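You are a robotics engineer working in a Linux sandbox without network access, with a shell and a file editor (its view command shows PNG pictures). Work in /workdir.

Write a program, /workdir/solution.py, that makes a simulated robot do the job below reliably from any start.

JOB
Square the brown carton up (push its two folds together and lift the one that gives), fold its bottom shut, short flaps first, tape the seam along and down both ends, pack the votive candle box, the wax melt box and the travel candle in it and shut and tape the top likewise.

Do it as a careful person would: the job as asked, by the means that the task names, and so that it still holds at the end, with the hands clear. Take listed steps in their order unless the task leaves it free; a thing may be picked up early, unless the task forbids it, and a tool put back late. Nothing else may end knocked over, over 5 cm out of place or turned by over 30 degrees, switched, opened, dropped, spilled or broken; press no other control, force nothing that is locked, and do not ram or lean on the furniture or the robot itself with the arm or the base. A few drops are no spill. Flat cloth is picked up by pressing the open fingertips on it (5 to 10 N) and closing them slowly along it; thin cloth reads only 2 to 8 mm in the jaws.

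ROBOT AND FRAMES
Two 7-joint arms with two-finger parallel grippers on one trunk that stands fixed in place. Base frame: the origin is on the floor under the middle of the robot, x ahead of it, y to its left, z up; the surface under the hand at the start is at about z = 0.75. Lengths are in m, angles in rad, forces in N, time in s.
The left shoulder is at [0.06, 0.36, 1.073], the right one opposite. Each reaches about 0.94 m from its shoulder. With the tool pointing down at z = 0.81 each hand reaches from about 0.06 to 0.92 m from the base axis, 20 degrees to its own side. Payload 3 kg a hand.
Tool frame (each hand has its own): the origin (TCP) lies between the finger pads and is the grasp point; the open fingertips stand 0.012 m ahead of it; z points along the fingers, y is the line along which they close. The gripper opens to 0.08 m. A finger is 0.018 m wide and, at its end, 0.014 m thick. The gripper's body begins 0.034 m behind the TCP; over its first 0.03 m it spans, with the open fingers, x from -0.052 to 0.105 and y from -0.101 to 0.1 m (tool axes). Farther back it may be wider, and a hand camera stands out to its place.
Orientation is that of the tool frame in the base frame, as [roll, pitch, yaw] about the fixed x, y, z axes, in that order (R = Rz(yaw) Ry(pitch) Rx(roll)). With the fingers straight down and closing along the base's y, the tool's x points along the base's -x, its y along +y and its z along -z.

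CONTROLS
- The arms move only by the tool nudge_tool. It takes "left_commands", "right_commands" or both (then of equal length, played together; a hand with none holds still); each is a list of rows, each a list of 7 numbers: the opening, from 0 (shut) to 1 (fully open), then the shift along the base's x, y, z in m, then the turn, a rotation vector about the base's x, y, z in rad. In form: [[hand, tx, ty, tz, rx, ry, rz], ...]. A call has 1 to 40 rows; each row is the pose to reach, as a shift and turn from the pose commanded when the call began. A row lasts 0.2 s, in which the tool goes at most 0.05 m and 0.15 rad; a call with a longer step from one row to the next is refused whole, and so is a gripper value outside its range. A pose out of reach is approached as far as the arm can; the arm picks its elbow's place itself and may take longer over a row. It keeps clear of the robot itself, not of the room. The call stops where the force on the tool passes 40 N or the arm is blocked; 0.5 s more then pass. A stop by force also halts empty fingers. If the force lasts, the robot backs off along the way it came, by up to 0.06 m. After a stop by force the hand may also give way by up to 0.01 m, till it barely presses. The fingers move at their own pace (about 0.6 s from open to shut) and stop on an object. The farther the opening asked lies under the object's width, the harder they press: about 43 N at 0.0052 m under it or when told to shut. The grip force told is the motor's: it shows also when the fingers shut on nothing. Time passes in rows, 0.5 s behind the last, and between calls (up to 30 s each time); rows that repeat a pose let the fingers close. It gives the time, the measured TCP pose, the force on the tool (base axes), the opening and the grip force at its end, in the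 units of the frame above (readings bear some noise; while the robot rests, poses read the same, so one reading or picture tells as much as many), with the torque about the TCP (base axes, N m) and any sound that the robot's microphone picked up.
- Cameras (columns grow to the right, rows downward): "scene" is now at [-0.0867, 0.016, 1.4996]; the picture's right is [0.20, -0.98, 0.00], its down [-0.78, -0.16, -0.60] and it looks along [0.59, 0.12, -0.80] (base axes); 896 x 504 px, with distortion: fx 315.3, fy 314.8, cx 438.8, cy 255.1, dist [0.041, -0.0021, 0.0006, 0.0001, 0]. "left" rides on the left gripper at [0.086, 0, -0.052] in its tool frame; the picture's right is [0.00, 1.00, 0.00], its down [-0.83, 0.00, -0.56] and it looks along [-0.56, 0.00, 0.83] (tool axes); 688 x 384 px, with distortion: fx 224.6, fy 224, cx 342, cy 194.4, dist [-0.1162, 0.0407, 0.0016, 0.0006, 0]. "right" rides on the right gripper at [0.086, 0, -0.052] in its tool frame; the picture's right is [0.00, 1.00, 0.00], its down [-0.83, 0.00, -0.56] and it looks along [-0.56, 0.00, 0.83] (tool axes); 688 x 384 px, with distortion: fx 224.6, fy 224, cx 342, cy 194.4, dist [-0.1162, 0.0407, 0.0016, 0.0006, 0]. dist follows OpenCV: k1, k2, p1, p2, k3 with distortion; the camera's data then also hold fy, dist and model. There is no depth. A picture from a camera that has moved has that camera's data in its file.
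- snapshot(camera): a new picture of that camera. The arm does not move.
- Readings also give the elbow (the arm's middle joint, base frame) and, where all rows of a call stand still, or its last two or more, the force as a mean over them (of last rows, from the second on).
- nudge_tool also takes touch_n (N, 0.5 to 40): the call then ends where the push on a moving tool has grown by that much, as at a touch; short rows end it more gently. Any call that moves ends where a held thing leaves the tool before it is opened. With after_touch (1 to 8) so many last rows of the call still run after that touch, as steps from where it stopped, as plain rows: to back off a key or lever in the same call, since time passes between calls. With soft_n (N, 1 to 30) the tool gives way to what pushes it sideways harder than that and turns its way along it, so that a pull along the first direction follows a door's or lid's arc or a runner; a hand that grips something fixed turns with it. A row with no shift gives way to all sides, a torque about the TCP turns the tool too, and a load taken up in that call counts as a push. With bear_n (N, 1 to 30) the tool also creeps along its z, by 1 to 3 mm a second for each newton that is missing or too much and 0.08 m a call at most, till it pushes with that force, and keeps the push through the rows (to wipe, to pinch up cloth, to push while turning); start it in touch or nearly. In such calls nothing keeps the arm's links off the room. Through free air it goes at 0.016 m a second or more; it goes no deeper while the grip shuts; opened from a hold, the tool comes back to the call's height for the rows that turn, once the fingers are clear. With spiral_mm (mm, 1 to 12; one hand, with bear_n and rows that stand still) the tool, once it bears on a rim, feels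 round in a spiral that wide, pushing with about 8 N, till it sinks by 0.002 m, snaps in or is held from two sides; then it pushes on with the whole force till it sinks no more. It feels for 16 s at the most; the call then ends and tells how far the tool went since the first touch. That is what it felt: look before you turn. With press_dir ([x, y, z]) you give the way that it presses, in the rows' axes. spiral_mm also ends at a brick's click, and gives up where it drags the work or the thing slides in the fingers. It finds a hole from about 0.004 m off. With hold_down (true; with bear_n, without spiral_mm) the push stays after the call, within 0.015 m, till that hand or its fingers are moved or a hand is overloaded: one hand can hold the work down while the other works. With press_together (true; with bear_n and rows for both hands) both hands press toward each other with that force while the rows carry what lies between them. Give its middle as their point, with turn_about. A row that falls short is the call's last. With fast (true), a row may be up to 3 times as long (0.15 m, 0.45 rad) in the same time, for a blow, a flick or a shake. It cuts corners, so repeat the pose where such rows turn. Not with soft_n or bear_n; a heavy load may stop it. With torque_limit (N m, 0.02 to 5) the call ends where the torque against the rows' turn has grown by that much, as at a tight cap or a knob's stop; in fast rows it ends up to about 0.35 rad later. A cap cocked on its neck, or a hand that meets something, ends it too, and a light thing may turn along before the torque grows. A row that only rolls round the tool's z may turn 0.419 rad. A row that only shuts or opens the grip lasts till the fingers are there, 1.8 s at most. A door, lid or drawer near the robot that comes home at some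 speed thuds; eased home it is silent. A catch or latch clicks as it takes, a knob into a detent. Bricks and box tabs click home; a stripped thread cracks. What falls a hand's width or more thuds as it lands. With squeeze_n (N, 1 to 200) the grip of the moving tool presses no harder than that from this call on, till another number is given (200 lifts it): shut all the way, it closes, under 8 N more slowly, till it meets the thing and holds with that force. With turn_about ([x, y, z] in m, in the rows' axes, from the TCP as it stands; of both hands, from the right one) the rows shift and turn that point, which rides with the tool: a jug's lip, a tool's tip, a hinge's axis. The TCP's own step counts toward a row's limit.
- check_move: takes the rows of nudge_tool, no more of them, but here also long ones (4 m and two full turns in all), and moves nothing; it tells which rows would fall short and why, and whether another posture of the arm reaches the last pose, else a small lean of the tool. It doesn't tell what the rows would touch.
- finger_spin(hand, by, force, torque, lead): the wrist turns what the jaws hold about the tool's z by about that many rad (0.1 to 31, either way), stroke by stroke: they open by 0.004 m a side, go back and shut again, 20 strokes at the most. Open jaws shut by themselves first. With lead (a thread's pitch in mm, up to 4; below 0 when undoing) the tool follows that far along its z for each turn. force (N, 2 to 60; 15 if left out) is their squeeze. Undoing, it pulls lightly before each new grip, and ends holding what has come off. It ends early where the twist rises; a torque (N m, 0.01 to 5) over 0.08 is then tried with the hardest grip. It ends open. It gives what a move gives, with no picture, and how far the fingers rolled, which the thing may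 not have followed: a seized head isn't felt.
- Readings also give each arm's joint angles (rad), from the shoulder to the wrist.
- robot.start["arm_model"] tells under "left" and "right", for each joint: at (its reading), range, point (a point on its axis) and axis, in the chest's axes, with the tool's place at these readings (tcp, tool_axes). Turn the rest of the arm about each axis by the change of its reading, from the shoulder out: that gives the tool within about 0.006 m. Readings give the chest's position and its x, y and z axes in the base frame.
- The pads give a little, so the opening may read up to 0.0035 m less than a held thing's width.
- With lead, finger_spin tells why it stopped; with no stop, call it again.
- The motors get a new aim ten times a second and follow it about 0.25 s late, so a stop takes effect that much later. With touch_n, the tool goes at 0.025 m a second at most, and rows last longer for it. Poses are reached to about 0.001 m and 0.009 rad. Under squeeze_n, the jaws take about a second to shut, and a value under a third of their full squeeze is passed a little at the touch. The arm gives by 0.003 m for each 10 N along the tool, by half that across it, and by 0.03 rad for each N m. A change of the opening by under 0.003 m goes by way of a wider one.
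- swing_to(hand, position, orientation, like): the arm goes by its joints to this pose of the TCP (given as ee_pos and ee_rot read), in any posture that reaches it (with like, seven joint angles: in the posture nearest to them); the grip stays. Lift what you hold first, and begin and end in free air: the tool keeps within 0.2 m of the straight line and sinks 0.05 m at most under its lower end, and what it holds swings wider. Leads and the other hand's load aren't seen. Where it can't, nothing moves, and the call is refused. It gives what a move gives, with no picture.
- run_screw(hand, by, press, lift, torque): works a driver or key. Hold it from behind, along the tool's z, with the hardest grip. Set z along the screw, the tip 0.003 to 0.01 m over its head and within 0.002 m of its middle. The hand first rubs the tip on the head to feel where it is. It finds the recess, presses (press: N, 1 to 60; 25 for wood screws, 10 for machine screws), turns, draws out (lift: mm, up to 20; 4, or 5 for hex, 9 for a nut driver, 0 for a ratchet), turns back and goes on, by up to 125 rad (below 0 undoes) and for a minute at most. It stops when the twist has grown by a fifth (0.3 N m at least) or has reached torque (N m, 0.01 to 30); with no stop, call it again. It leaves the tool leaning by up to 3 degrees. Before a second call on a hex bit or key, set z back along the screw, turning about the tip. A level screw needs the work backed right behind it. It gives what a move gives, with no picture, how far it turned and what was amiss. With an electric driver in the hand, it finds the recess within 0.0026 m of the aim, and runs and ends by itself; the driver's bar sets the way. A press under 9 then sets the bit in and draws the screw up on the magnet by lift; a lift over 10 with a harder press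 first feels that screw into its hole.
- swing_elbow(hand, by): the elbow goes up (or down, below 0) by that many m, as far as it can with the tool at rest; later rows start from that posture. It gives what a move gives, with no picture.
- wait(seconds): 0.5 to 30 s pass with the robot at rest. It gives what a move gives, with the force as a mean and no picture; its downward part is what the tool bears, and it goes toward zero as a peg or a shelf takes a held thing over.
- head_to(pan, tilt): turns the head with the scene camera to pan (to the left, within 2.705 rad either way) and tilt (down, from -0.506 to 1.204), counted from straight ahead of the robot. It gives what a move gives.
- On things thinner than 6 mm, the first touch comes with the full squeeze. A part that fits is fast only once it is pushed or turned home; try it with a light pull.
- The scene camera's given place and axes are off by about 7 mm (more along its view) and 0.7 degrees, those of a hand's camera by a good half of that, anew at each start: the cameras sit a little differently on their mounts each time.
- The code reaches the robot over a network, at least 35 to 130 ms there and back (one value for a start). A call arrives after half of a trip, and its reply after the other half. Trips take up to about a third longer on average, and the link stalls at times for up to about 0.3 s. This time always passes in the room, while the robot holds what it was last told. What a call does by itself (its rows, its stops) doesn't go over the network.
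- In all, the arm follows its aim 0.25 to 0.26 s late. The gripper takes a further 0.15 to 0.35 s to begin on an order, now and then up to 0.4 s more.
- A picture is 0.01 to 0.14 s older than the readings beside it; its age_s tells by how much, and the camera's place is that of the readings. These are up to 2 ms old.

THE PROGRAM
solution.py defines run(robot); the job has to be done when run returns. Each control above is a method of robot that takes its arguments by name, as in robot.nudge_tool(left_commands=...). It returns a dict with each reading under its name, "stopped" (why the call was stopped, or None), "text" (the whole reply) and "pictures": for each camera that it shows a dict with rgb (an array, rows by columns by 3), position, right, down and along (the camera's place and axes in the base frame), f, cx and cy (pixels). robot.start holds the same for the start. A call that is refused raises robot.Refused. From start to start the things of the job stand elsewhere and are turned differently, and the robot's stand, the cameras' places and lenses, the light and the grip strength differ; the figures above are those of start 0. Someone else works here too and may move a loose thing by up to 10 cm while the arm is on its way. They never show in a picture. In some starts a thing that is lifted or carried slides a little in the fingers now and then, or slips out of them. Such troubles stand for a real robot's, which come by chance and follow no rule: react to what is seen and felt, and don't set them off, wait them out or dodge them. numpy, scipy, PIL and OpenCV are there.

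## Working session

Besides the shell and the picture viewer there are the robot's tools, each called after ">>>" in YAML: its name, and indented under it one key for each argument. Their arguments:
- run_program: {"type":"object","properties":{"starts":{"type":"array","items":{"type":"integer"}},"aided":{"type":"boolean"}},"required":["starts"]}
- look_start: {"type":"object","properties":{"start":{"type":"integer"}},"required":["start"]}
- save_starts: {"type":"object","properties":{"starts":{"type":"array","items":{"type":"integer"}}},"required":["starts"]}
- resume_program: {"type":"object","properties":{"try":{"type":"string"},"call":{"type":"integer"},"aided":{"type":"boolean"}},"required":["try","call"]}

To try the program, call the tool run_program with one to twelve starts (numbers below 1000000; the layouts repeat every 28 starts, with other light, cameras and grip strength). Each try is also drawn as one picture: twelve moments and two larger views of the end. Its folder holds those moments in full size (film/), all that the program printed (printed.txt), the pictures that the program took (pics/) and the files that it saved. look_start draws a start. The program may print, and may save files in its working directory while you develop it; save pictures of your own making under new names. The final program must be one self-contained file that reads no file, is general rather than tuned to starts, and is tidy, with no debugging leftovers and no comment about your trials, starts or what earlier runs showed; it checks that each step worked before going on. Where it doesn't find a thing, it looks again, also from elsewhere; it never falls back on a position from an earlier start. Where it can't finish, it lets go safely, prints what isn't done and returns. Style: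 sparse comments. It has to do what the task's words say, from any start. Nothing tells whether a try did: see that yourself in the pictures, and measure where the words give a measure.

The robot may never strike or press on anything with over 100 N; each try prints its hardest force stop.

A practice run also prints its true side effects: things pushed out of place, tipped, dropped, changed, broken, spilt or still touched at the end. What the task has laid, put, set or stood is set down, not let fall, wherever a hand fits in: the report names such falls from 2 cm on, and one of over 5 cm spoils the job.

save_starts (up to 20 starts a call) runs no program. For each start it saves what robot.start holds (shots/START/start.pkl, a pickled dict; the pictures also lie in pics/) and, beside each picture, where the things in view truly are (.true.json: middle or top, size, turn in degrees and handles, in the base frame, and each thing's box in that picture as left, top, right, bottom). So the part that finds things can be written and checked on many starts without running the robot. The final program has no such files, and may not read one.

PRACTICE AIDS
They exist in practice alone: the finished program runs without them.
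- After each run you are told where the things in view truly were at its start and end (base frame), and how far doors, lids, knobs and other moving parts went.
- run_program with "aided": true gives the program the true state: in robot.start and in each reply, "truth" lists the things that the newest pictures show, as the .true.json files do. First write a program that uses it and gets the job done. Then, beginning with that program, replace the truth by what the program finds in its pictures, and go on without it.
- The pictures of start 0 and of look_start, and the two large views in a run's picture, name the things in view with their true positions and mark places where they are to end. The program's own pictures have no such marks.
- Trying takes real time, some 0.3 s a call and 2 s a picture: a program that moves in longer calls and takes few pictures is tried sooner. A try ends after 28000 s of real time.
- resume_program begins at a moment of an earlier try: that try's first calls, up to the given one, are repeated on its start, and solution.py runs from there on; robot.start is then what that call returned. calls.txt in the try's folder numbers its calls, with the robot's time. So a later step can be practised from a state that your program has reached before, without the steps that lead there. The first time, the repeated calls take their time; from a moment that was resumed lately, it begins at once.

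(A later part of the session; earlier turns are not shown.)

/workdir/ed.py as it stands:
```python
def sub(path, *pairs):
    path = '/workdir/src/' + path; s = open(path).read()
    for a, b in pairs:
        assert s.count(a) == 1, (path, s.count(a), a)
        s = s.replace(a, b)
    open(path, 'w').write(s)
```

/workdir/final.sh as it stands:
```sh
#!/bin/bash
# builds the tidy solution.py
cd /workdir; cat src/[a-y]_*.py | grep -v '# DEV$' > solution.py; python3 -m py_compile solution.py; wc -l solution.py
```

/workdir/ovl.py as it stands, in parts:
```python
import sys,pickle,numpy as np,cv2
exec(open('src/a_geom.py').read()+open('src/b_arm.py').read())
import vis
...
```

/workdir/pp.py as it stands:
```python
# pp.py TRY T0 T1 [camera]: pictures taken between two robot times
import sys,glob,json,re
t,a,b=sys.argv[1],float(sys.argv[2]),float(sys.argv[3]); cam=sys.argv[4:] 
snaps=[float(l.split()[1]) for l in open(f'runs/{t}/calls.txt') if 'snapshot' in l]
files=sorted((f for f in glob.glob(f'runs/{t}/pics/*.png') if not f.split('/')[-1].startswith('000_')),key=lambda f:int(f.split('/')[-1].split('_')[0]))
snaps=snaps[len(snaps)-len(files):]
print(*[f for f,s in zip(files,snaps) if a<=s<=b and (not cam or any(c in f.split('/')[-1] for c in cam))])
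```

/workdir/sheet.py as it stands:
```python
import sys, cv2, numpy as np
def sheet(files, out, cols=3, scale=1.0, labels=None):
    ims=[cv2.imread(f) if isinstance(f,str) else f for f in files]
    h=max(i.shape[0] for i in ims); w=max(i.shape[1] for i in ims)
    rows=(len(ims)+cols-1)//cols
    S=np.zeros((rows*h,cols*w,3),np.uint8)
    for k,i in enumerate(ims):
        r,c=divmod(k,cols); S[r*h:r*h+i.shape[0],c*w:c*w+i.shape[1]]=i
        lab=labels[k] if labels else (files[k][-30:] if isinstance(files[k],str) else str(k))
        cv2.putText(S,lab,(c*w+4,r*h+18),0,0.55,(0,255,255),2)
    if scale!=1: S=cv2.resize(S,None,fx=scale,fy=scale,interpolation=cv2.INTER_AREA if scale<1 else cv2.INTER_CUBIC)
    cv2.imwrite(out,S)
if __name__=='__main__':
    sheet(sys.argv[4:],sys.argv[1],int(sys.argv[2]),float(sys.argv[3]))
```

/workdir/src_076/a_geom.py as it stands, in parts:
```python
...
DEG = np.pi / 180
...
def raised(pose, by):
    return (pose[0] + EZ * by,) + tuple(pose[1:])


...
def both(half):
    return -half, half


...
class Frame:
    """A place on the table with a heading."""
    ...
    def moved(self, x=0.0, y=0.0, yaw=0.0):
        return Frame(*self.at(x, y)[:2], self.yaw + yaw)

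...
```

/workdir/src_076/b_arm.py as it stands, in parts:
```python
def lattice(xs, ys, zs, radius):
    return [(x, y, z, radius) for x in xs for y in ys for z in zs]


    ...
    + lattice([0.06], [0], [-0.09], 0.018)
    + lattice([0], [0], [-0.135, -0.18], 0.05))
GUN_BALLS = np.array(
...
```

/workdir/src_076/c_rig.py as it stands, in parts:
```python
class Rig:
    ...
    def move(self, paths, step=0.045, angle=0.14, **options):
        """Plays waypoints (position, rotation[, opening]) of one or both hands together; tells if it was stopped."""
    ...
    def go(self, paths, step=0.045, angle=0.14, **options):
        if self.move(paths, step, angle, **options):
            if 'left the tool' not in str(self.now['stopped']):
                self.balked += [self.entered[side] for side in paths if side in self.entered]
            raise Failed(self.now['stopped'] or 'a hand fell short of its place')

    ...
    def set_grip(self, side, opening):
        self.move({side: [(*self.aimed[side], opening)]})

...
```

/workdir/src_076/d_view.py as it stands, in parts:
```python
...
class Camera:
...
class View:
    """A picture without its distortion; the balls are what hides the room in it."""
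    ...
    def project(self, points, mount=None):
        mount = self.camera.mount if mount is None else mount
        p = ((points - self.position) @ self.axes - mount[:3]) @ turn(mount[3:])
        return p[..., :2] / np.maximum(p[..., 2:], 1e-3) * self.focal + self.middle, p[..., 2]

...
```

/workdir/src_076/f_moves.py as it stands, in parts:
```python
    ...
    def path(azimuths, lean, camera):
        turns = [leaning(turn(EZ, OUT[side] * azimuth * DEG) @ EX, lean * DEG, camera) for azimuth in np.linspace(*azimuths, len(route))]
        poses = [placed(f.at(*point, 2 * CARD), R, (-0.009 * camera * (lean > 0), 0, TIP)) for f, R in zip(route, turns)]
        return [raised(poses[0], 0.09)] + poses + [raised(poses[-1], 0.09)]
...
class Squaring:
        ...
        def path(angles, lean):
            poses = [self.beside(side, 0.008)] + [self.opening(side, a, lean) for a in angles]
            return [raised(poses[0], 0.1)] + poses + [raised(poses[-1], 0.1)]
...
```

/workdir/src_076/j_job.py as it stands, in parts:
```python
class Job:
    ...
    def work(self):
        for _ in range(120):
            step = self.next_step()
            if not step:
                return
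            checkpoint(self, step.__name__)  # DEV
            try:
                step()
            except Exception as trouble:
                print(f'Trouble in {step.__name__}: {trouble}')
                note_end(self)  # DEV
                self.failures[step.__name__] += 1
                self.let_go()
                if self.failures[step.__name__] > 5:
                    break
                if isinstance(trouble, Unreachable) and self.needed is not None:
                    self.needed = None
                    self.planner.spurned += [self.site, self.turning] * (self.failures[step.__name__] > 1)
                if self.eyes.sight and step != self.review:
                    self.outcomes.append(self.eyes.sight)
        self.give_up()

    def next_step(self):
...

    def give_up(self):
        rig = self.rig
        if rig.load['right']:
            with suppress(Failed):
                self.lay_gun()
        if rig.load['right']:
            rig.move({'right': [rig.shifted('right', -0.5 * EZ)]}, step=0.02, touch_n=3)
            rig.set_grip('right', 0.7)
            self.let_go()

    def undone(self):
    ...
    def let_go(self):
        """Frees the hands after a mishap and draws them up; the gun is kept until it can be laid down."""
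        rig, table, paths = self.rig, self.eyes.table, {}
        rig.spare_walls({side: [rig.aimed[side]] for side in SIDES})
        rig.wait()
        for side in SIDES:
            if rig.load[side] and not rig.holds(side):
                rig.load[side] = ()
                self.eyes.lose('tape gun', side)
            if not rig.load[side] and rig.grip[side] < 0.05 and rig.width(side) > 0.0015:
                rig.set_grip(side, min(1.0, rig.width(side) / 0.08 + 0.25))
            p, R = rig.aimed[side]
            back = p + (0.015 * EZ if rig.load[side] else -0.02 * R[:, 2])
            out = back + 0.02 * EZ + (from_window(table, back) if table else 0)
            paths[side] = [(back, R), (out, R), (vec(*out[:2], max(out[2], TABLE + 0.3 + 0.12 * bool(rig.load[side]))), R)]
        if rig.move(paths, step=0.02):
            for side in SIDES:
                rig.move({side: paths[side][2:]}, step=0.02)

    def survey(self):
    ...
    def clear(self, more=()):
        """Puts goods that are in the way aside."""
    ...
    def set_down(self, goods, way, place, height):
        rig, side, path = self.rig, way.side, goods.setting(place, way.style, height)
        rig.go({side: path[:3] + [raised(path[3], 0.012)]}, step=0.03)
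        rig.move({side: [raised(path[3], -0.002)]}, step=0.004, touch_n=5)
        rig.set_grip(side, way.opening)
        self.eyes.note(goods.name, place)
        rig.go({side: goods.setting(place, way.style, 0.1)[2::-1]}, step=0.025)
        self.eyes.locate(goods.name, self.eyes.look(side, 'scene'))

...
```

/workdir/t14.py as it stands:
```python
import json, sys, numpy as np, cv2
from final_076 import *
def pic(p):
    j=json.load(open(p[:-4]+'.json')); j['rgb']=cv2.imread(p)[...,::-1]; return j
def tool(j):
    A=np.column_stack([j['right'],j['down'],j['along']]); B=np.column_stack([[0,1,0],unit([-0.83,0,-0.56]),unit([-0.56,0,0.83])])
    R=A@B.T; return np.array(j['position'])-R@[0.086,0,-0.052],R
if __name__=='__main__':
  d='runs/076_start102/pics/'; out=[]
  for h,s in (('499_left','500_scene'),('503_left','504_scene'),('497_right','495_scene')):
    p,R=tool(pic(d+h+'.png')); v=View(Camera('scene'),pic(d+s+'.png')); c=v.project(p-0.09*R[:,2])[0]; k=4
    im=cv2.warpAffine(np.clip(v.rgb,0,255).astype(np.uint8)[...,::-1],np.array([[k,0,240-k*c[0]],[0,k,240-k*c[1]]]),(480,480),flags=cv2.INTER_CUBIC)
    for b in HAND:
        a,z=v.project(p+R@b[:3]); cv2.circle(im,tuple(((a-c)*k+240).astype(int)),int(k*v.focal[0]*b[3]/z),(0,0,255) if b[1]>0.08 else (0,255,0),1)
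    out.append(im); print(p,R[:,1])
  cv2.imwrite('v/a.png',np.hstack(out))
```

```bash
cd /workdir && python - <<'E'
from ed import sub
sub('b_arm.py', ("    + lattice([0], [0], [-0.135, -0.18], 0.05))", "    + lattice(both(0.008), [0.078], [-0.123], 0.02)\n    + lattice([0], [0], [-0.135, -0.18], 0.05))"))
sub('j_job.py', ("""                rig.move({side: paths[side][2:]}, step=0.02)
""", """                top = paths[side][2]
                rig.move({side: [raised(top, rig.aimed[side][0][2] - top[0][2]), top]}, step=0.02)
"""),
("""        rig.go({side: path[:3] + [raised(path[3], 0.012)]}, step=0.03)
""", """        rig.go({side: path[:3]}, step=0.03)
"""))
E
cat dryall.sh; sed -n 1,200p dry.py | head -60
```

```text
#!/bin/bash
cd /workdir; printf '%s\n' "$@" | OMP_NUM_THREADS=1 xargs -P2 -I{} sh -c 'timeout 900 python3 dry.py {} > v/dry_{}.txt 2>&1'
for n in "$@"; do grep -v "plan site\|square flat" v/dry_$n.txt | cut -c1-150 | tr -s ' '; done
"""The whole job on the kinematic stand-in, with vision and forces stubbed: finds planning faults."""
import off, sim, io, contextlib, os
from sim import *
from t4 import scene
G = vars(off)
def dry(n):
    rig, table, flat, at = scene(n); job = Job(rig.robot); job.rig = rig; rig.robot = K = Kin(rig); job.eyes = eyes = Eyes(rig)
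    at['tape gun'] = at['tape gun'].moved(0.007); rig.room['tape gun'] = blocks_of('tape gun', at['tape gun'])
    eyes.table, eyes.at = table, at; eyes.note_carton(Sight('flat', flat))
    eyes.survey = lambda: eyes.look_at(Frame(min(flat.o[0], 0.6), np.clip(flat.o[1], -0.3, 0.15), 0))
    eyes.look = lambda *a: []
    eyes.locate = lambda *a, **k: 0.0
    eyes.check_carton = lambda *a: None
    eyes.gun_in_hand = lambda: np.zeros(2)
    eyes.see_shut = lambda g: eyes.note_carton(g[0], [0, *np.multiply(g[0].flaps, DEG)])
    G['tape_shade'] = lambda *a: 1.0
    eyes.view = lambda side: type('V', (), {'shows': lambda s, c, p: np.ones(len(p))})()
    def see_carton(guesses, misses=0):
        rig.room['carton'] = [carton_block(g) for g in guesses]; eyes.look_at(guesses[0].frame); eyes.note_carton(guesses[0], [0, *np.multiply(guesses[0].flaps, DEG)] * (guesses[0].stance != 'flat'))
    eyes.see_carton = see_carton
    exec(open('stubs.py').read(), G, locals())
    times = []
    def checkpoint(job, name): K.log.append(f' {name}:'); print('==', name); times.append((name, time.time()))
    def note_end(job):
        import traceback; print('  FAILED', *[f'{f.name}:{f.lineno}' for f in traceback.extract_tb(sys.exc_info()[2])][1:])
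        if not os.path.exists(f'/workdir/v/ck_{n}.pkl'):
            fr = G['_freeze'](job, {})
            for o in (fr['rig'], fr['eyes']): [o.pop(k) for k, v in list(o.items()) if callable(v)]
            pickle.dump((0, fr), open(f'/workdir/v/ck_{n}.pkl', 'wb'))
    if os.path.exists(f'/workdir/v/ck_{n}.pkl'): os.remove(f'/workdir/v/ck_{n}.pkl')
    G.update(checkpoint=checkpoint, note_end=note_end, VERBOSE=bool(os.environ.get('V')))
    class Tee(io.StringIO):
        live = open(f'/workdir/v/live_{n}.txt', 'w'); t0 = time.time()
        def write(s, x):
            s.live.write(x.replace('\n', f' [{time.time() - s.t0:.0f}]\n')); s.live.flush(); return super().write(x)
    out = Tee()
    with contextlib.redirect_stdout(out): job.work()
    for l in out.getvalue().split('\n'):
        if l.startswith('=='): name = l[3:]
        if l.startswith(('  ', 'site', 'flat', 'park', 'Trouble')) and not l.startswith(('  packed', '  tail', '  tape')): print(f'   {name}', l[:150])
    print('   undone', job.undone(), 'swings', ''.join(K.log).count('S'), [(a[0], round(b[1] - a[1])) for a, b in zip(times, times[1:]) if b[1] - a[1] > 25])
    return job
if __name__ == '__main__':
    for n in map(int, sys.argv[1:]):
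        t = time.time(); print('layout', n, flush=True); dry(n); print(f'   {time.time() - t:.0f}s', flush=True)
```

```bash
cd /workdir && python - <<'E'
from ed import sub
sub('j_job.py', ("            if not step:\n                return\n", "            if not step:\n                break\n"),
("        self.give_up()\n", "        self.withdraw()\n"),
("    def give_up(self):\n", "    def withdraw(self):\n        \"\"\"Lays down what is still held and takes the hands clear.\"\"\"\n"),
("            rig.set_grip('right', 0.7)\n            self.let_go()\n", "            rig.set_grip('right', 0.7)\n        self.let_go()\n"))
E
./final.sh
```

```text
2277 solution.py
```

>>> run_program:
  starts: [108,109,110,111,112,113,114,115]

```text
start 108: the program ran to its end; ended at 935 s after 604 calls; force stops 0; side effects: none; picture: runs/077_start108/film.png
truly, at the start (base frame, m): votive candle box middle [0.577, 0.391, 0.77], turned 179.0 degrees; brown carton inside top [0.607, 0.196, 0.823], turned -81.0 degrees; wax melt box middle [0.496, 0.513, 0.764], turned -94.0 degrees; travel candle middle [0.623, 0.533, 0.77], turned -92.0 degrees; brown carton back bottom flap middle [0.586, 0.051, 0.761], turned to 0.0 degrees (shut 90.0, open 0.0); brown carton right bottom flap middle [0.594, 0.022, 0.754], turned to -0.0 degrees (shut 90.0, open 0.0); brown carton back wall middle [0.669, 0.064, 0.761], turned to 178.0 degrees (shut 90.0, open 0.0); red tape gun middle [0.578, -0.154, 0.779], turned 4.0 degrees; brown carton front bottom flap middle [0.565, 0.19, 0.752], turned to 0.0 degrees (shut 90.0, open 0.0); brown carton left bottom flap middle [0.565, 0.22, 0.758], turned to 0.0 degrees (shut 90.0, open 0.0); brown carton back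 top flap middle [0.752, 0.076, 0.761], turned to 0.0 degrees (shut 90.0, open 0.0); brown carton left wall middle [0.644, 0.232, 0.758], turned to 2.0 degrees (shut 90.0, open 0.0); brown carton front top flap middle [0.731, 0.214, 0.752], turned to 0.0 degrees (shut 90.0, open 0.0); brown carton left top flap middle [0.723, 0.244, 0.758], turned to 0.0 degrees (shut 90.0, open 0.0)
truly, at the end (base frame, m): brown carton middle [0.496, -0.001, 0.8], turned -176.0 degrees; brown carton right top flap middle [0.422, 0.068, 0.844], turned to 89.8 degrees (shut 90.0, open 0.0); brown carton back top flap middle [0.483, 0.106, 0.848], turned to 90.2 degrees (shut 90.0, open 0.0); brown carton front top flap middle [0.494, 0.035, 0.848], turned to 90.2 degrees (shut 90.0, open 0.0); brown carton right wall middle [0.387, 0.064, 0.8], turned to 87.3 degrees (shut 90.0, open 0.0); brown carton left top flap middle [0.555, 0.073, 0.844], turned to 89.8 degrees (shut 90.0, open 0.0); brown carton back wall middle [0.481, 0.142, 0.8], turned to 92.7 degrees (shut 90.0, open 0.0); red tape gun middle [0.579, -0.154, 0.779], turned 4.0 degrees
truly, parts that move: brown carton back bottom flap turns from 90 (shut) to 0 (open) degrees: 0 at the start, -1.5 to 90.3 on the way, 90 at the end; brown carton right bottom flap turns from 90 (shut) to 0 (open) degrees: -0 at the start, -0.1 to 104.4 on the way, 89.7 at the end; brown carton back wall turns from 90 (shut) to 0 (open) degrees: 178 at the start, 45 to 178 on the way, 92.7 at the end; brown carton front bottom flap turns from 90 (shut) to 0 (open) degrees: 0 at the start, -1.7 to 90.4 on the way, 90 at the end; brown carton left bottom flap turns from 90 (shut) to 0 (open) degrees: 0 at the start, 0 to 107.1 on the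 way, 89.7 at the end; brown carton back top flap turns from 90 (shut) to 0 (open) degrees: 0 at the start, -94 to 90.4 on the way, 90.2 at the end; brown carton left wall turns from 90 (shut) to 0 (open) degrees: 2 at the start, 2 to 135 on the way, 87.3 at the end; brown carton front top flap turns from 90 (shut) to 0 (open) degrees: 0 at the start, -93.7 to 90.4 on the way, 90.2 at the end

start 109: the program ran to its end; ended at 937 s after 632 calls; force stops 0; side effects: none; picture: runs/077_start109/film.png
truly, at the start (base frame, m): votive candle box middle [0.578, 0.528, 0.77], turned 170.0 degrees; brown carton inside top [0.501, 0.193, 0.823], turned -93.0 degrees; wax melt box middle [0.537, 0.388, 0.764], turned -36.0 degrees; travel candle middle [0.432, 0.36, 0.77], turned -82.0 degrees; brown carton back bottom flap middle [0.452, 0.055, 0.761], turned to 0.0 degrees (shut 90.0, open 0.0); brown carton back wall middle [0.536, 0.051, 0.761], turned to 178.0 degrees (shut 90.0, open 0.0); brown carton back top flap middle [0.619, 0.046, 0.761], turned to 0.0 degrees (shut 90.0, open 0.0); brown carton front bottom flap middle [0.46, 0.195, 0.752], turned to 0.0 degrees (shut 90.0, open 0.0); brown carton left bottom flap middle [0.465, 0.225, 0.758], turned to 0.0 degrees (shut 90.0, open 0.0); brown carton left wall middle [0.545, 0.22, 0.758], turned to 2.0 degrees (shut 90.0, open 0.0); brown carton front top flap middle [0.627, 0.186, 0.752], turned to 0.0 degrees (shut 90.0, open 0.0); brown carton left top flap middle [0.625, 0.216, 0.758], turned to 0.0 degrees (shut 90.0, open 0.0); carton leaflet middle [0.79, 0.2, 0.883], turned -83.0 degrees; red tape gun middle [0.678, -0.185, 0.779], turned -4.0 degrees
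truly, at the end (base frame, m): brown carton middle [0.5, 0.022, 0.8], turned -172.0 degrees; brown carton front top flap middle [0.496, 0.05, 0.87], turned to 52.1 degrees (shut 90.0, open 0.0); red tape gun middle [0.582, -0.075, 0.777], turned 15.0 degrees; brown carton back top flap middle [0.478, 0.136, 0.87], turned to 51.2 degrees (shut 90.0, open 0.0); brown carton right top flap middle [0.421, 0.086, 0.845], turned to 88.6 degrees (shut 90.0, open 0.0); advent candle middle [0.495, -0.415, 0.808], turned 90.0 degrees; brown carton left top flap middle [0.553, 0.1, 0.845], turned to 88.6 degrees (shut 90.0, open 0.0); advent candle middle [0.55, -0.415, 0.808], turned 90.0 degrees; advent candle middle [0.605, -0.415, 0.808], turned 90.0 degrees; brown carton back wall middle [0.474, 0.164, 0.8], turned to 92.7 degrees (shut 90.0, open 0.0); candle block middle [0.55, -0.415, 0.765], turned -90.0 degrees; brown carton right wall middle [0.386, 0.079, 0.8], turned to 87.3 degrees (shut 90.0, open 0.0)
truly, parts that move: brown carton back bottom flap turns from 90 (shut) to 0 (open) degrees: 0 at the start, -1.5 to 90.3 on the way, 90 at the end; brown carton back wall turns from 90 (shut) to 0 (open) degrees: 178 at the start, 45 to 178 on the way, 92.7 at the end; brown carton back top flap turns from 90 (shut) to 0 (open) degrees: 0 at the start, -94.3 to 90.3 on the way, 51.2 at the end; brown carton front bottom flap turns from 90 (shut) to 0 (open) degrees: 0 at the start, -1.7 to 90.4 on the way, 90 at the end; brown carton left bottom flap turns from 90 (shut) to 0 (open) degrees: 0 at the start, 0 to 105.7 on the way, 89.7 at the end; brown carton left wall turns from 90 (shut) to 0 (open) degrees: 2 at the start, 2 to 135 on the way, 87.3 at the end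; brown carton front top flap turns from 90 (shut) to 0 (open) degrees: 0 at the start, -91.9 to 90.4 on the way, 52.1 at the end; brown carton left top flap turns from 90 (shut) to 0 (open) degrees: 0 at the start, 0 to 102.9 on the way, 88.6 at the end
Trouble in seal: a swing was stopped
Trouble in review: the tape gun is nowhere to be seen
Trouble in review: the tape gun is nowhere to be seen
Trouble in review: the tape gun is nowhere to be seen
Trouble in review: the tape gun is nowhere to be seen
Trouble in review: the tape gun is nowhere to be seen
Trouble in review: the tape gun is nowhere to be seen
Not done: shutting and taping the top, putting the tape gun back

start 110: the program ran to its end; ended at 848 s after 576 calls; force stops 0; side effects: none; picture: runs/077_start110/film.png
truly, at the start (base frame, m): votive candle box middle [0.57, 0.375, 0.77], turned -86.0 degrees; brown carton inside top [0.554, 0.19, 0.823], turned -82.0 degrees; wax melt box middle [0.423, 0.348, 0.764], turned -94.0 degrees; travel candle middle [0.585, 0.501, 0.77], turned -172.0 degrees; brown carton back bottom flap middle [0.531, 0.046, 0.761], turned to 0.0 degrees (shut 90.0, open 0.0); brown carton back wall middle [0.614, 0.057, 0.761], turned to 178.0 degrees (shut 90.0, open 0.0); brown carton front bottom flap middle [0.513, 0.185, 0.752], turned to 0.0 degrees (shut 90.0, open 0.0); brown carton left bottom flap middle [0.512, 0.215, 0.758], turned to 0.0 degrees (shut 90.0, open 0.0); red tape gun middle [0.57, -0.135, 0.779], turned -13.0 degrees; brown carton left wall middle [0.592, 0.226, 0.758], turned to 2.0 degrees (shut 90.0, open 0.0); brown carton back top flap middle [0.697, 0.068, 0.761], turned to 0.0 degrees (shut 90.0, open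 0.0); brown carton front top flap middle [0.679, 0.207, 0.752], turned to 0.0 degrees (shut 90.0, open 0.0); brown carton left top flap middle [0.671, 0.236, 0.758], turned to 0.0 degrees (shut 90.0, open 0.0)
truly, at the end (base frame, m): brown carton middle [0.502, 0.001, 0.8], turned -177.0 degrees; brown carton right top flap middle [0.429, 0.07, 0.844], turned to 89.9 degrees (shut 90.0, open 0.0); brown carton back top flap middle [0.49, 0.108, 0.848], turned to 90.2 degrees (shut 90.0, open 0.0); brown carton front top flap middle [0.5, 0.036, 0.848], turned to 90.2 degrees (shut 90.0, open 0.0); brown carton right wall middle [0.393, 0.067, 0.8], turned to 87.3 degrees (shut 90.0, open 0.0); brown carton left top flap middle [0.561, 0.074, 0.844], turned to 89.9 degrees (shut 90.0, open 0.0); brown carton back wall middle [0.488, 0.144, 0.8], turned to 92.7 degrees (shut 90.0, open 0.0); red tape gun middle [0.575, -0.135, 0.779], turned -13.0 degrees
truly, parts that move: brown carton back bottom flap turns from 90 (shut) to 0 (open) degrees: 0 at the start, -1.4 to 90.3 on the way, 90 at the end; brown carton back wall turns from 90 (shut) to 0 (open) degrees: 178 at the start, 45 to 178 on the way, 92.7 at the end; brown carton front bottom flap turns from 90 (shut) to 0 (open) degrees: 0 at the start, -1.7 to 90.4 on the way, 90 at the end; brown carton left bottom flap turns from 90 (shut) to 0 (open) degrees: 0 at the start, 0 to 105.4 on the way, 89.7 at the end; brown carton left wall turns from 90 (shut) to 0 (open) degrees: 2 at the start, 2 to 135.1 on the way, 87.3 at the end; brown carton back top flap turns from 90 (shut) to 0 (open) degrees: 0 at the start, -93.5 to 90.3 on the way, 90.2 at the end; brown carton front top flap turns from 90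 (shut) to 0 (open) degrees: 0 at the start, -93.6 to 90.4 on the way, 90.2 at the end; brown carton left top flap turns from 90 (shut) to 0 (open) degrees: 0 at the start, 0 to 103.3 on the way, 89.9 at the end

start 111: the program ran to its end; ended at 1453 s after 971 calls; force stops 1, the hardest at 53 N; side effects: none; picture: runs/077_start111/film.png
truly, at the start (base frame, m): votive candle box middle [0.429, 0.472, 0.77], turned 140.0 degrees; brown carton inside top [0.412, 0.229, 0.823], turned -124.0 degrees; wax melt box middle [0.321, 0.411, 0.764], turned 66.0 degrees; travel candle middle [0.536, 0.458, 0.77], turned -53.0 degrees; carton leaflet middle [0.695, 0.122, 0.883], turned -93.0 degrees; brown carton back top flap middle [0.438, 0.042, 0.761], turned to 0.0 degrees (shut 90.0, open 0.0); brown carton front top flap middle [0.516, 0.158, 0.752], turned to 0.0 degrees (shut 90.0, open 0.0); brown carton left top flap middle [0.53, 0.185, 0.758], turned to 0.0 degrees (shut 90.0, open 0.0); brown carton back wall middle [0.368, 0.089, 0.761], turned to 178.0 degrees (shut 90.0, open 0.0); brown carton left bottom flap middle [0.398, 0.275, 0.758], turned to 0.0 degrees (shut 90.0, open 0.0); red tape gun middle [0.554, -0.2, 0.779], turned 5.0 degrees; brown carton left wall middle [0.464, 0.23, 0.758], turned to 2.0 degrees (shut 90.0, open 0.0); brown carton front bottom flap middle [0.378, 0.252, 0.752], turned to 0.0 degrees (shut 90.0, open 0.0); brown carton back bottom flap middle [0.299, 0.136, 0.761], turned to 0.0 degrees (shut 90.0, open 0.0)
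truly, at the end (base frame, m): brown carton middle [0.397, -0.031, 0.8], turned -177.0 degrees; brown carton right top flap middle [0.324, 0.038, 0.844], turned to 89.8 degrees (shut 90.0, open 0.0); brown carton back top flap middle [0.385, 0.076, 0.848], turned to 90.2 degrees (shut 90.0, open 0.0); brown carton front top flap middle [0.395, 0.004, 0.848], turned to 90.2 degrees (shut 90.0, open 0.0); brown carton right wall middle [0.288, 0.034, 0.8], turned to 87.4 degrees (shut 90.0, open 0.0); brown carton left top flap middle [0.456, 0.043, 0.844], turned to 89.8 degrees (shut 90.0, open 0.0); brown carton back wall middle [0.383, 0.112, 0.8], turned to 92.6 degrees (shut 90.0, open 0.0); brown carton left wall middle [0.492, 0.046, 0.8], turned to 87.4 degrees (shut 90.0, open 0.0); carton leaflet middle [0.695, 0.122, 0.883], turned -93.0 degrees
truly, parts that move: brown carton back top flap turns from 90 (shut) to 0 (open) degrees: 0 at the start, -94 to 90.3 on the way, 90.2 at the end; brown carton front top flap turns from 90 (shut) to 0 (open) degrees: 0 at the start, -92.7 to 90.4 on the way, 90.2 at the end; brown carton left top flap turns from 90 (shut) to 0 (open) degrees: 0 at the start, 0 to 102.8 on the way, 89.8 at the end; brown carton back wall turns from 90 (shut) to 0 (open) degrees: 178 at the start, 45 to 178 on the way, 92.6 at the end; brown carton left bottom flap turns from 90 (shut) to 0 (open) degrees: 0 at the start, 0 to 105.8 on the way, 89.7 at the end; brown carton left wall turns from 90 (shut) to 0 (open) degrees: 2 at the start, 2 to 135.1 on the way, 87.4 at the end; brown carton front bottom flap turns from 90 (shut) to 0 (open) degrees: 0 at the start, -1.8 to 90.4 on the way, 90 at the end; brown carton back bottom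 flap turns from 90 (shut) to 0 (open) degrees: 0 at the start, -1.5 to 90.3 on the way, 90 at the end
Trouble in pack: stopped in row 7 (right hand): the held thing left the tool; the commanded pose is now the measured one
Trouble in seal: the tape gun slipped out
Trouble in seal: stopped in row 2 (left hand): the force on the tool passed its limit at 53 N (the readings are from after the stop); the commanded pose is now the measured one

start 112: the program ran to its end; ended at 624 s after 449 calls; force stops 0; side effects: none; picture: runs/077_start112/film.png
truly, at the start (base frame, m): votive candle box middle [0.505, 0.366, 0.77], turned 33.0 degrees; brown carton inside top [0.488, 0.113, 0.823], turned -104.0 degrees; wax melt box middle [0.345, 0.382, 0.764], turned 22.0 degrees; travel candle middle [0.616, 0.303, 0.77], turned -166.0 degrees; carton leaflet middle [0.758, 0.035, 0.883], turned -92.0 degrees; brown carton back top flap middle [0.576, -0.054, 0.761], turned to 0.0 degrees (shut 90.0, open 0.0); brown carton left bottom flap middle [0.459, 0.151, 0.758], turned to 0.0 degrees (shut 90.0, open 0.0); brown carton front top flap middle [0.61, 0.082, 0.752], turned to 0.0 degrees (shut 90.0, open 0.0); brown carton left top flap middle [0.614, 0.112, 0.758], turned to 0.0 degrees (shut 90.0, open 0.0); brown carton back wall middle [0.495, -0.033, 0.761], turned to 178.0 degrees (shut 90.0, open 0.0); brown carton front bottom flap middle [0.448, 0.123, 0.752], turned to 0.0 degrees (shut 90.0, open 0.0); brown carton left wall middle [0.537, 0.132, 0.758], turned to 2.0 degrees (shut 90.0, open 0.0); red tape gun middle [0.439, -0.211, 0.779], turned -1.0 degrees; brown carton back bottom flap middle [0.414, -0.012, 0.761],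 turned to 0.0 degrees (shut 90.0, open 0.0)
truly, at the end (base frame, m): brown carton middle [0.481, 0.207, 0.869], turned 174.0 degrees; votive candle box middle [0.505, 0.366, 0.77], turned 33.0 degrees; brown carton inside top [0.473, 0.136, 0.911], turned 174.0 degrees; wax melt box middle [0.345, 0.382, 0.764], turned 22.0 degrees; travel candle middle [0.616, 0.303, 0.77], turned -166.0 degrees; brown carton front bottom flap middle [0.477, 0.171, 0.917], turned to 90.2 degrees (shut 90.0, open 0.0); brown carton right bottom flap middle [0.404, 0.141, 0.913], turned to 89.8 degrees (shut 90.0, open 0.0); brown carton right wall middle [0.369, 0.146, 0.869], turned to 87.3 degrees (shut 90.0, open 0.0); brown carton left bottom flap middle [0.536, 0.131, 0.913], turned to 89.8 degrees (shut 90.0, open 0.0); brown carton back bottom flap middle [0.463, 0.1, 0.917], turned to 90.0 degrees (shut 90.0, open 0.0); brown carton back wall middle [0.46, 0.065, 0.869], turned to 92.7 degrees (shut 90.0, open 0.0); brown carton front top flap middle [0.481, 0.206, 0.785], turned to 1.5 degrees (shut 90.0, open 0.0); brown carton left wall middle [0.572, 0.125, 0.869], turned to 87.3 degrees (shut 90.0, open 0.0); carton leaflet middle [0.758, 0.035, 0.883], turned -92.0 degrees; brown carton right top flap middle [0.369, 0.146, 0.789], turned to 0.0 degrees (shut 90.0, open 0.0); brown carton back top flap middle [0.46, 0.065, 0.785], turned to 0.9 degrees (shut 90.0, open 0.0)
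truly, parts that move: brown carton back top flap turns from 90 (shut) to 0 (open) degrees: 0 at the start, -0.4 to 2.1 on the way, 0.9 at the end; brown carton left bottom flap turns from 90 (shut) to 0 (open) degrees: 0 at the start, 0 to 105.1 on the way, 89.8 at the end; brown carton front top flap turns from 90 (shut) to 0 (open) degrees: 0 at the start, -0.2 to 2.6 on the way, 1.5 at the end; brown carton left top flap turns from 90 (shut) to 0 (open) degrees: 0 at the start, 0 to 0.5 on the way, 0.3 at the end; brown carton back wall turns from 90 (shut) to 0 (open) degrees: 178 at the start, 45 to 178 on the way, 92.7 at the end; brown carton front bottom flap turns from 90 (shut) to 0 (open) degrees: 0 at the start, -1.2 to 90.3 on the way, 90.2 at the end; brown carton left wall turns from 90 (shut) to 0 (open) degrees: 2 at the start, 2 to 135 on the way, 87.3 at the end; brown carton back bottom flap turns from 90 (shut) to 0 (open) degrees: 0 at the start, -1.7 to 90.4 on the way, 90 at the end
Trouble in lay_gun: stopped in row 25 (right hand): the held thing left the tool; the commanded pose is now the measured one
Trouble in review: the tape gun is nowhere to be seen
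Trouble in review: the tape gun is nowhere to be seen
Trouble in review: the tape gun is nowhere to be seen
Trouble in review: the tape gun is nowhere to be seen
Trouble in review: the tape gun is nowhere to be seen
Trouble in review: the tape gun is nowhere to be seen
Not done: packing the votive candle box, packing the wax melt box, packing the travel candle, shutting and taping the top, putting the tape gun back

start 113: the program ran to its end; ended at 914 s after 614 calls; force stops 0; side effects: none; picture: runs/077_start113/film.png
truly, at the start (base frame, m): brown carton middle [0.488, 0.174, 0.752], turned -107.0 degrees; votive candle box middle [0.607, 0.507, 0.77], turned -119.0 degrees; brown carton inside top [0.448, 0.186, 0.823], turned -107.0 degrees; wax melt box middle [0.657, 0.396, 0.764], turned 9.0 degrees; travel candle middle [0.491, 0.347, 0.77], turned -142.0 degrees; brown carton back top flap middle [0.526, 0.015, 0.761], turned to 0.0 degrees (shut 90.0, open 0.0); brown carton front top flap middle [0.568, 0.149, 0.752], turned to 0.0 degrees (shut 90.0, open 0.0); brown carton left top flap middle [0.573, 0.179, 0.758], turned to 0.0 degrees (shut 90.0, open 0.0); brown carton back wall middle [0.446, 0.04, 0.761], turned to 178.0 degrees (shut 90.0, open 0.0); red tape gun middle [0.541, -0.163, 0.779], turned -7.0 degrees; carton leaflet middle [0.865, 0.124, 0.883], turned -87.0 degrees; brown carton left wall middle [0.497, 0.203, 0.758], turned to 2.0 degrees (shut 90.0, open 0.0); brown carton left bottom flap middle [0.421, 0.226, 0.758], turned to 0.0 degrees (shut 90.0, open 0.0); brown carton back bottom flap middle [0.366, 0.065, 0.761], turned to 0.0 degrees (shut 90.0, open 0.0); brown carton front bottom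 flap middle [0.408, 0.199, 0.752], turned to 0.0 degrees (shut 90.0, open 0.0)
truly, at the end (base frame, m): brown carton middle [0.513, 0.017, 0.8], turned -178.0 degrees; brown carton right top flap middle [0.441, 0.088, 0.844], turned to 89.8 degrees (shut 90.0, open 0.0); brown carton back top flap middle [0.503, 0.125, 0.848], turned to 90.1 degrees (shut 90.0, open 0.0); brown carton front top flap middle [0.512, 0.053, 0.848], turned to 90.2 degrees (shut 90.0, open 0.0); brown carton right wall middle [0.406, 0.085, 0.8], turned to 87.4 degrees (shut 90.0, open 0.0); brown carton left top flap middle [0.574, 0.09, 0.844], turned to 89.8 degrees (shut 90.0, open 0.0); brown carton back wall middle [0.502, 0.16, 0.8], turned to 92.6 degrees (shut 90.0, open 0.0); red tape gun middle [0.55, -0.161, 0.779], turned -9.0 degrees
truly, parts that move: brown carton back top flap turns from 90 (shut) to 0 (open) degrees: 0 at the start, -93.4 to 90.3 on the way, 90.1 at the end; brown carton front top flap turns from 90 (shut) to 0 (open) degrees: 0 at the start, -93.7 to 90.4 on the way, 90.2 at the end; brown carton left top flap turns from 90 (shut) to 0 (open) degrees: 0 at the start, 0 to 101.8 on the way, 89.8 at the end; brown carton back wall turns from 90 (shut) to 0 (open) degrees: 178 at the start, 45 to 178 on the way, 92.6 at the end; brown carton left wall turns from 90 (shut) to 0 (open) degrees: 2 at the start, 2 to 135 on the way, 87.4 at the end; brown carton left bottom flap turns from 90 (shut) to 0 (open) degrees: 0 at the start, 0 to 104.8 on the way, 89.7 at the end; brown carton back bottom flap turns from 90 (shut) to 0 (open) degrees: 0 at the start, -0.6 to 90.3 on the way, 90 at the end; brown carton front bottom flap turns from 90 (shut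) to 0 (open) degrees: 0 at the start, -1.7 to 90.4 on the way, 90 at the end

start 114: the program ran to its end; ended at 887 s after 595 calls; force stops 0; side effects: none; picture: runs/077_start114/film.png
truly, at the start (base frame, m): brown carton middle [0.464, 0.122, 0.752], turned -76.0 degrees; votive candle box middle [0.482, 0.327, 0.77], turned 9.0 degrees; brown carton inside top [0.423, 0.111, 0.823], turned -76.0 degrees; wax melt box middle [0.617, 0.438, 0.764], turned -42.0 degrees; travel candle middle [0.752, 0.474, 0.77], turned -82.0 degrees; brown carton back top flap middle [0.579, 0.006, 0.761], turned to 0.0 degrees (shut 90.0, open 0.0); brown carton back wall middle [0.498, -0.014, 0.761], turned to 178.0 degrees (shut 90.0, open 0.0); red tape gun middle [0.591, -0.153, 0.779], turned 8.0 degrees; brown carton front top flap middle [0.545, 0.142, 0.752], turned to 0.0 degrees (shut 90.0, open 0.0); brown carton left top flap middle [0.534, 0.17, 0.758], turned to 0.0 degrees (shut 90.0, open 0.0); brown carton left wall middle [0.457, 0.151, 0.758], turned to 2.0 degrees (shut 90.0, open 0.0); brown carton back bottom flap middle [0.417, -0.034, 0.761], turned to 0.0 degrees (shut 90.0, open 0.0); carton leaflet middle [0.921, 0.184, 0.883], turned -87.0 degrees; brown carton front bottom flap middle [0.383, 0.101, 0.752], turned to 0.0 degrees (shut 90.0, open 0.0); brown carton left bottom flap middle [0.379, 0.131, 0.758], turned to 0.0 degrees (shut 90.0, open 0.0)
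truly, at the end (base frame, m): brown carton middle [0.506, -0.003, 0.8], turned -176.0 degrees; brown carton right top flap middle [0.432, 0.065, 0.844], turned to 89.9 degrees (shut 90.0, open 0.0); brown carton back top flap middle [0.493, 0.104, 0.848], turned to 90.2 degrees (shut 90.0, open 0.0); brown carton front top flap middle [0.504, 0.033, 0.848], turned to 90.2 degrees (shut 90.0, open 0.0); brown carton right wall middle [0.397, 0.062, 0.8], turned to 87.4 degrees (shut 90.0, open 0.0); brown carton left top flap middle [0.564, 0.072, 0.844], turned to 89.9 degrees (shut 90.0, open 0.0); brown carton back wall middle [0.49, 0.14, 0.8], turned to 92.6 degrees (shut 90.0, open 0.0); red tape gun middle [0.593, -0.157, 0.779], turned 7.0 degrees
truly, parts that move: brown carton back top flap turns from 90 (shut) to 0 (open) degrees: 0 at the start, -93.7 to 90.3 on the way, 90.2 at the end; brown carton back wall turns from 90 (shut) to 0 (open) degrees: 178 at the start, 45 to 178 on the way, 92.6 at the end; brown carton front top flap turns from 90 (shut) to 0 (open) degrees: 0 at the start, -93.2 to 90.4 on the way, 90.2 at the end; brown carton left top flap turns from 90 (shut) to 0 (open) degrees: 0 at the start, 0 to 103 on the way, 89.9 at the end; brown carton left wall turns from 90 (shut) to 0 (open) degrees: 2 at the start, 2 to 135 on the way, 87.4 at the end; brown carton back bottom flap turns from 90 (shut) to 0 (open) degrees: 0 at the start, -1.5 to 90.3 on the way, 90 at the end; brown carton front bottom flap turns from 90 (shut) to 0 (open) degrees: 0 at the start, -1.7 to 90.4 on the way, 90 at the end; brown carton left bottom flap turns from 90 (shut) to 0 (open) degrees: 0 at the start, 0 to 105 on the way, 89.7 at the end
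Trouble in pack: stopped in row 8 (left hand): the held thing left the tool; the commanded pose is now the measured one

start 115: the program ran to its end; ended at 1054 s after 718 calls; force stops 0; side effects: none; picture: runs/077_start115/film.png
truly, at the start (base frame, m): votive candle box middle [0.69, -0.083, 0.77], turned 49.0 degrees; brown carton inside top [0.652, -0.237, 0.823], turned -149.0 degrees; wax melt box middle [0.84, -0.074, 0.764], turned -21.0 degrees; travel candle middle [0.868, -0.179, 0.77], turned -136.0 degrees; brown carton back bottom flap middle [0.511, -0.273, 0.761], turned to 0.0 degrees (shut 90.0, open 0.0); brown carton back wall middle [0.554, -0.345, 0.761], turned to 178.0 degrees (shut 90.0, open 0.0); brown carton back top flap middle [0.597, -0.417, 0.761], turned to 0.0 degrees (shut 90.0, open 0.0); brown carton front bottom flap middle [0.631, -0.202, 0.752], turned to 0.0 degrees (shut 90.0, open 0.0); brown carton left bottom flap middle [0.659, -0.189, 0.758], turned to 0.0 degrees (shut 90.0, open 0.0); brown carton left wall middle [0.7, -0.258, 0.758], turned to 2.0 degrees (shut 90.0, open 0.0); brown carton front top flap middle [0.717, -0.345, 0.752], turned to 0.0 degrees (shut 90.0, open 0.0); brown carton left top flap middle [0.741, -0.327, 0.758], turned to 0.0 degrees (shut 90.0, open 0.0); red tape gun middle [0.467, -0.668, 0.779], turned -48.0 degrees
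truly, at the end (base frame, m): brown carton middle [0.511, -0.417, 0.8], turned -161.0 degrees; brown carton right top flap middle [0.422, -0.37, 0.844], turned to 89.8 degrees (shut 90.0, open 0.0); brown carton back top flap middle [0.47, -0.317, 0.848], turned to 90.1 degrees (shut 90.0, open 0.0); brown carton front top flap middle [0.5, -0.383, 0.848], turned to 90.2 degrees (shut 90.0, open 0.0); brown carton right wall middle [0.388, -0.384, 0.8], turned to 87.3 degrees (shut 90.0, open 0.0); brown carton left top flap middle [0.547, -0.329, 0.844], turned to 89.8 degrees (shut 90.0, open 0.0); brown carton back wall middle [0.458, -0.283, 0.8], turned to 92.7 degrees (shut 90.0, open 0.0); brown carton left wall middle [0.581, -0.316, 0.8], turned to 87.3 degrees (shut 90.0, open 0.0); red tape gun middle [0.468, -0.672, 0.779], turned -48.0 degrees
truly, parts that move: brown carton back bottom flap turns from 90 (shut) to 0 (open) degrees: 0 at the start, -1.5 to 90.3 on the way, 90 at the end; brown carton back wall turns from 90 (shut) to 0 (open) degrees: 178 at the start, 45 to 178 on the way, 92.7 at the end; brown carton back top flap turns from 90 (shut) to 0 (open) degrees: 0 at the start, -92 to 90.3 on the way, 90.1 at the end; brown carton front bottom flap turns from 90 (shut) to 0 (open) degrees: 0 at the start, -1.7 to 90.4 on the way, 90 at the end; brown carton left bottom flap turns from 90 (shut) to 0 (open) degrees: 0 at the start, 0 to 104.5 on the way, 89.7 at the end; brown carton left wall turns from 90 (shut) to 0 (open) degrees: 2 at the start, 2 to 135.1 on the way, 87.3 at the end; brown carton front top flap turns from 90 (shut) to 0 (open) degrees: 0 at the start, -93.2 to 90.4 on the way, 90.2 at the end; brown carton left top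 flap turns from 90 (shut) to 0 (open) degrees: 0 at the start, 0 to 102.6 on the way, 89.8 at the end
Trouble in pack: the wax melt box could not be gripped
Trouble in seal: there is no clear way for the left arm
```

```bash
cd /workdir; cp solution.py final_077.py; for s in 109 112; do awk '{printf "%s:%s:%s ", $1,$2,substr($4,1,2)} ' runs/077_start$s/calls.txt | tail -c 2600 | head -c 1200; echo; echo; done; ls runs/077_start109/film runs/077_start112/film | tr '\n' ' '; python sheet.py v/a.png 2 0.8 runs/077_start109/film/11_* runs/077_start112/film/11_*
```

```text
431:676.9:nu 432:679.5:sw 433:680.3:nu 434:681.6:nu 435:685.8:nu 436:686.8:nu 437:688.2:nu 438:690.7:nu 439:693.7:nu 440:696.3:nu 441:698.4:nu 442:701.1:sw 443:701.9:nu 444:703.2:nu 445:708.6:nu 446:712.5:nu 447:713.9:nu 448:715.5:nu 449:715.7:sn 450:715.8:sn 451:719.6:nu 452:719.7:sn 453:719.9:sn 454:721.4:nu 455:723.3:nu 456:724.3:nu 457:726.3:nu 458:726.5:sn 459:731.7:nu 460:732.9:wa 461:734.3:nu 462:737.1:nu 463:737.2:sn 464:737.4:sn 465:739.2:nu 466:739.3:sn 467:739.5:sn 468:741.1:nu 469:743.8:nu 470:744.8:nu 471:746.2:nu 472:746.4:sn 473:752.0:nu 474:753.1:wa 475:754.7:nu 476:757.0:sw 477:758.1:wa 478:760.8:nu 479:762.9:nu 480:766.7:nu 481:766.9:sn 482:767.0:sn 483:767.2:sn 484:770.8:nu 485:770.9:sn 486:771.1:sn 487:773.2:nu 488:773.3:sn 489:773.5:sn 490:776.5:nu 491:776.6:sn 492:776.8:sn 493:780.1:nu 494:780.2:sn 495:780.4:sn 496:783.3:nu 497:783.5:sn 498:783.6:sn 499:786.1:nu 500:786.2:sn 501:786.4:sn 502:788.3:wa 503:789.5:nu 504:792.8:nu 505:795.8:nu 506:796.0:sn 507:796.1:sn 508:796.3:sn 509:800.0:nu 510:800.1:sn 511:800.3:sn 512:802.3:nu 513:802.5:sn 514:802.6:sn 515:805.7:nu 516:805.8:sn 517:806.0:sn 518:808.6:nu 519:808.7:sn 520:808.9:sn 521:812.5:nu 522:812.6:sn 523:

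250:365.3:nu 251:367.1:nu 252:368.7:nu 253:369.9:nu 254:375.5:nu 255:376.6:wa 256:378.0:nu 257:379.6:nu 258:382.9:nu 259:383.0:sn 260:383.1:sn 261:383.2:sn 262:387.3:nu 263:387.4:sn 264:388.7:nu 265:393.9:nu 266:394.0:sn 267:397.0:nu 268:397.0:sn 269:397.1:sn 270:398.7:nu 271:398.8:sn 272:398.9:sn 273:402.1:nu 274:402.1:sn 275:402.3:sn 276:405.4:nu 277:405.5:sn 278:405.6:sn 279:408.5:nu 280:408.6:sn 281:408.7:sn 282:411.1:nu 283:411.2:sn 284:411.3:sn 285:413.1:wa 286:415.3:nu 287:417.9:nu 288:421.0:nu 289:421.1:sn 290:421.2:sn 291:421.3:sn 292:425.4:nu 293:425.5:sn 294:427.8:nu 295:433.0:nu 296:433.1:sn 297:436.1:nu 298:436.1:sn 299:436.2:sn 300:437.9:nu 301:438.0:sn 302:438.1:sn 303:440.7:nu 304:440.7:sn 305:440.8:sn 306:444.6:nu 307:444.7:sn 308:444.8:sn 309:448.4:nu 310:448.5:sn 311:448.6:sn 312:451.0:nu 313:451.1:sn 314:451.2:sn 315:453.2:wa 316:454.6:nu 317:457.4:nu 318:460.6:nu 319:460.6:sn 320:460.8:sn 321:460.9:sn 322:462.8:nu 323:465.2:sw 324:467.4:sw 325:468.2:nu 326:468.3:sn 327:473.6:nu 328:473.6:sn 329:477.6:sw 330:478.4:nu 331:478.5:sn 332:478.6:sn 333:480.2:nu 334:480.3:sn 335:480.4:sn 336:483.1:nu 337:483.2:sn 338:483.3:sn 339:487.1:sw 340:487.9:nu 341:488.0:sn 342:

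runs/077_start109/film: 00_0s.png 01_205s.png 02_524s.png 03_720s.png 04_784s.png 05_816s.png 06_859s.png 07_871s.png 08_889s.png 09_902s.png 10_922s.png 11_937s.png  runs/077_start112/film: 00_0s.png 01_91s.png 02_181s.png 03_323s.png 04_411s.png 05_461s.png 06_522s.png 07_538s.png 08_568s.png 09_577s.png 10_610s.png 11_624s.png 
```

View /workdir/v/a.png

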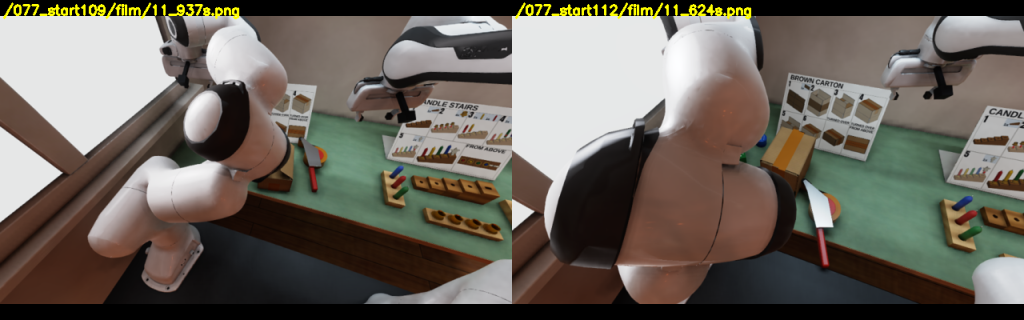

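```bash
cd /workdir && python sheet.py v/a.png 2 1 $(python pp.py 077_start109 766 772 right left | cut -d' ' -f2-) $(python pp.py 077_start112 382 384 right) $(python pp.py 077_start112 396.5 398 right left)
```

```text
(no output)
```

View /workdir/v/a.png

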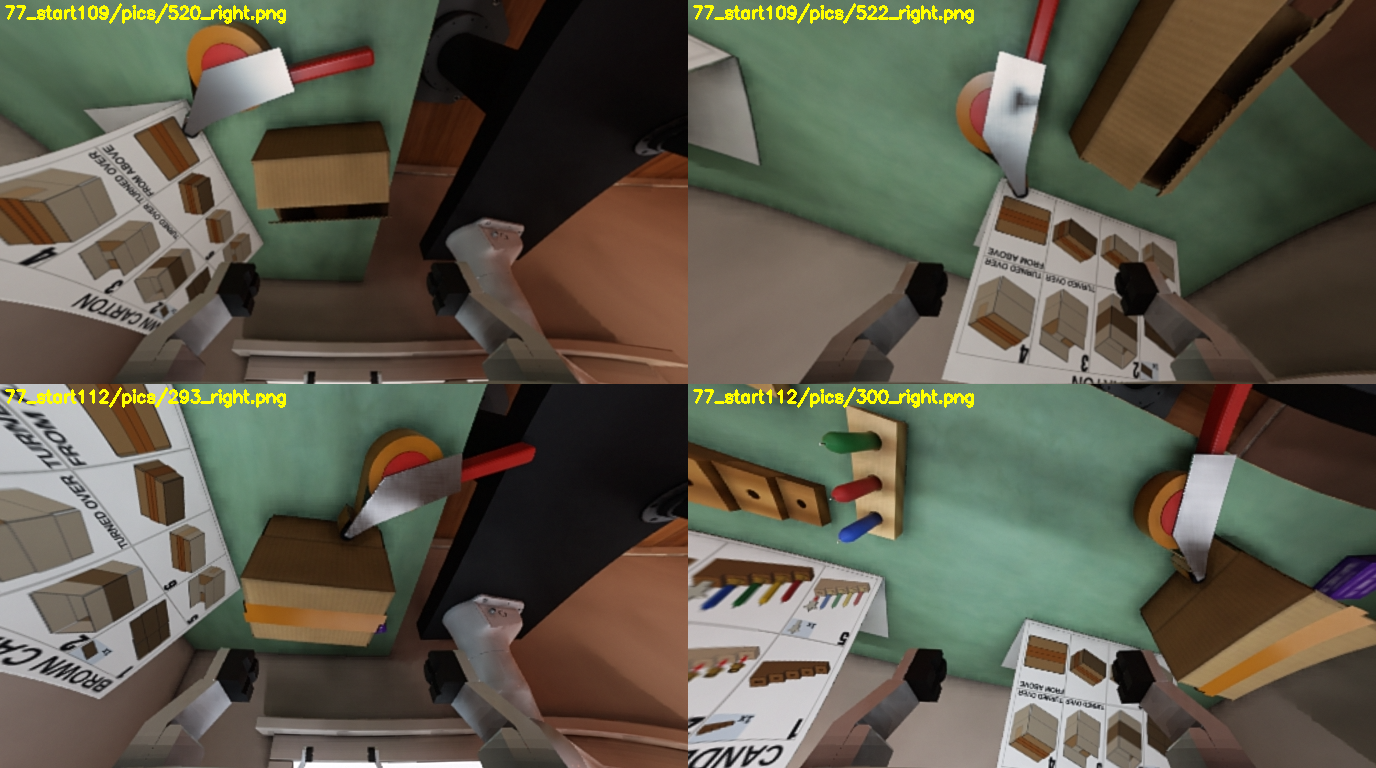

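```bash
cd /workdir && python - <<'E'
from t14 import *
d='runs/077_start109/pics/'; f=Frame(0.582,-0.075,15*DEG).moved(-0.0273,0.0175); out=[]
for n in ('520_right','522_right'):
    j=pic(d+n+'.png'); c=Camera('right'); View(c,j); v=View(c,j)
    X,Y=np.meshgrid(np.arange(-0.14,0.2,0.0005),np.arange(0.07,-0.1,-0.0005))
    P=f.o+np.stack([X,Y,0*X+0.053],-1)@f.R.T
    im=np.clip(cv2.remap(v.rgb,v.project(P)[0].astype(np.float32),None,cv2.INTER_LINEAR),0,255).astype(np.uint8)[...,::-1].copy()
    px=lambda x,y:(int((x+0.14)/0.0005),int((0.07-y)/0.0005))
    for x in np.arange(-0.12,0.2,0.02):
        for y in np.arange(-0.08,0.07,0.02): cv2.circle(im,px(x,y),3 if abs(x)+abs(y)<1e-6 else 1,(255,0,0),-1)
    cv2.circle(im,px(0.0646,-0.0266),int(0.0383/0.0005),(0,255,255),1); out.append(im)
cv2.imwrite('v/a.png',np.hstack(out))
E
```

```text
(no output)
```

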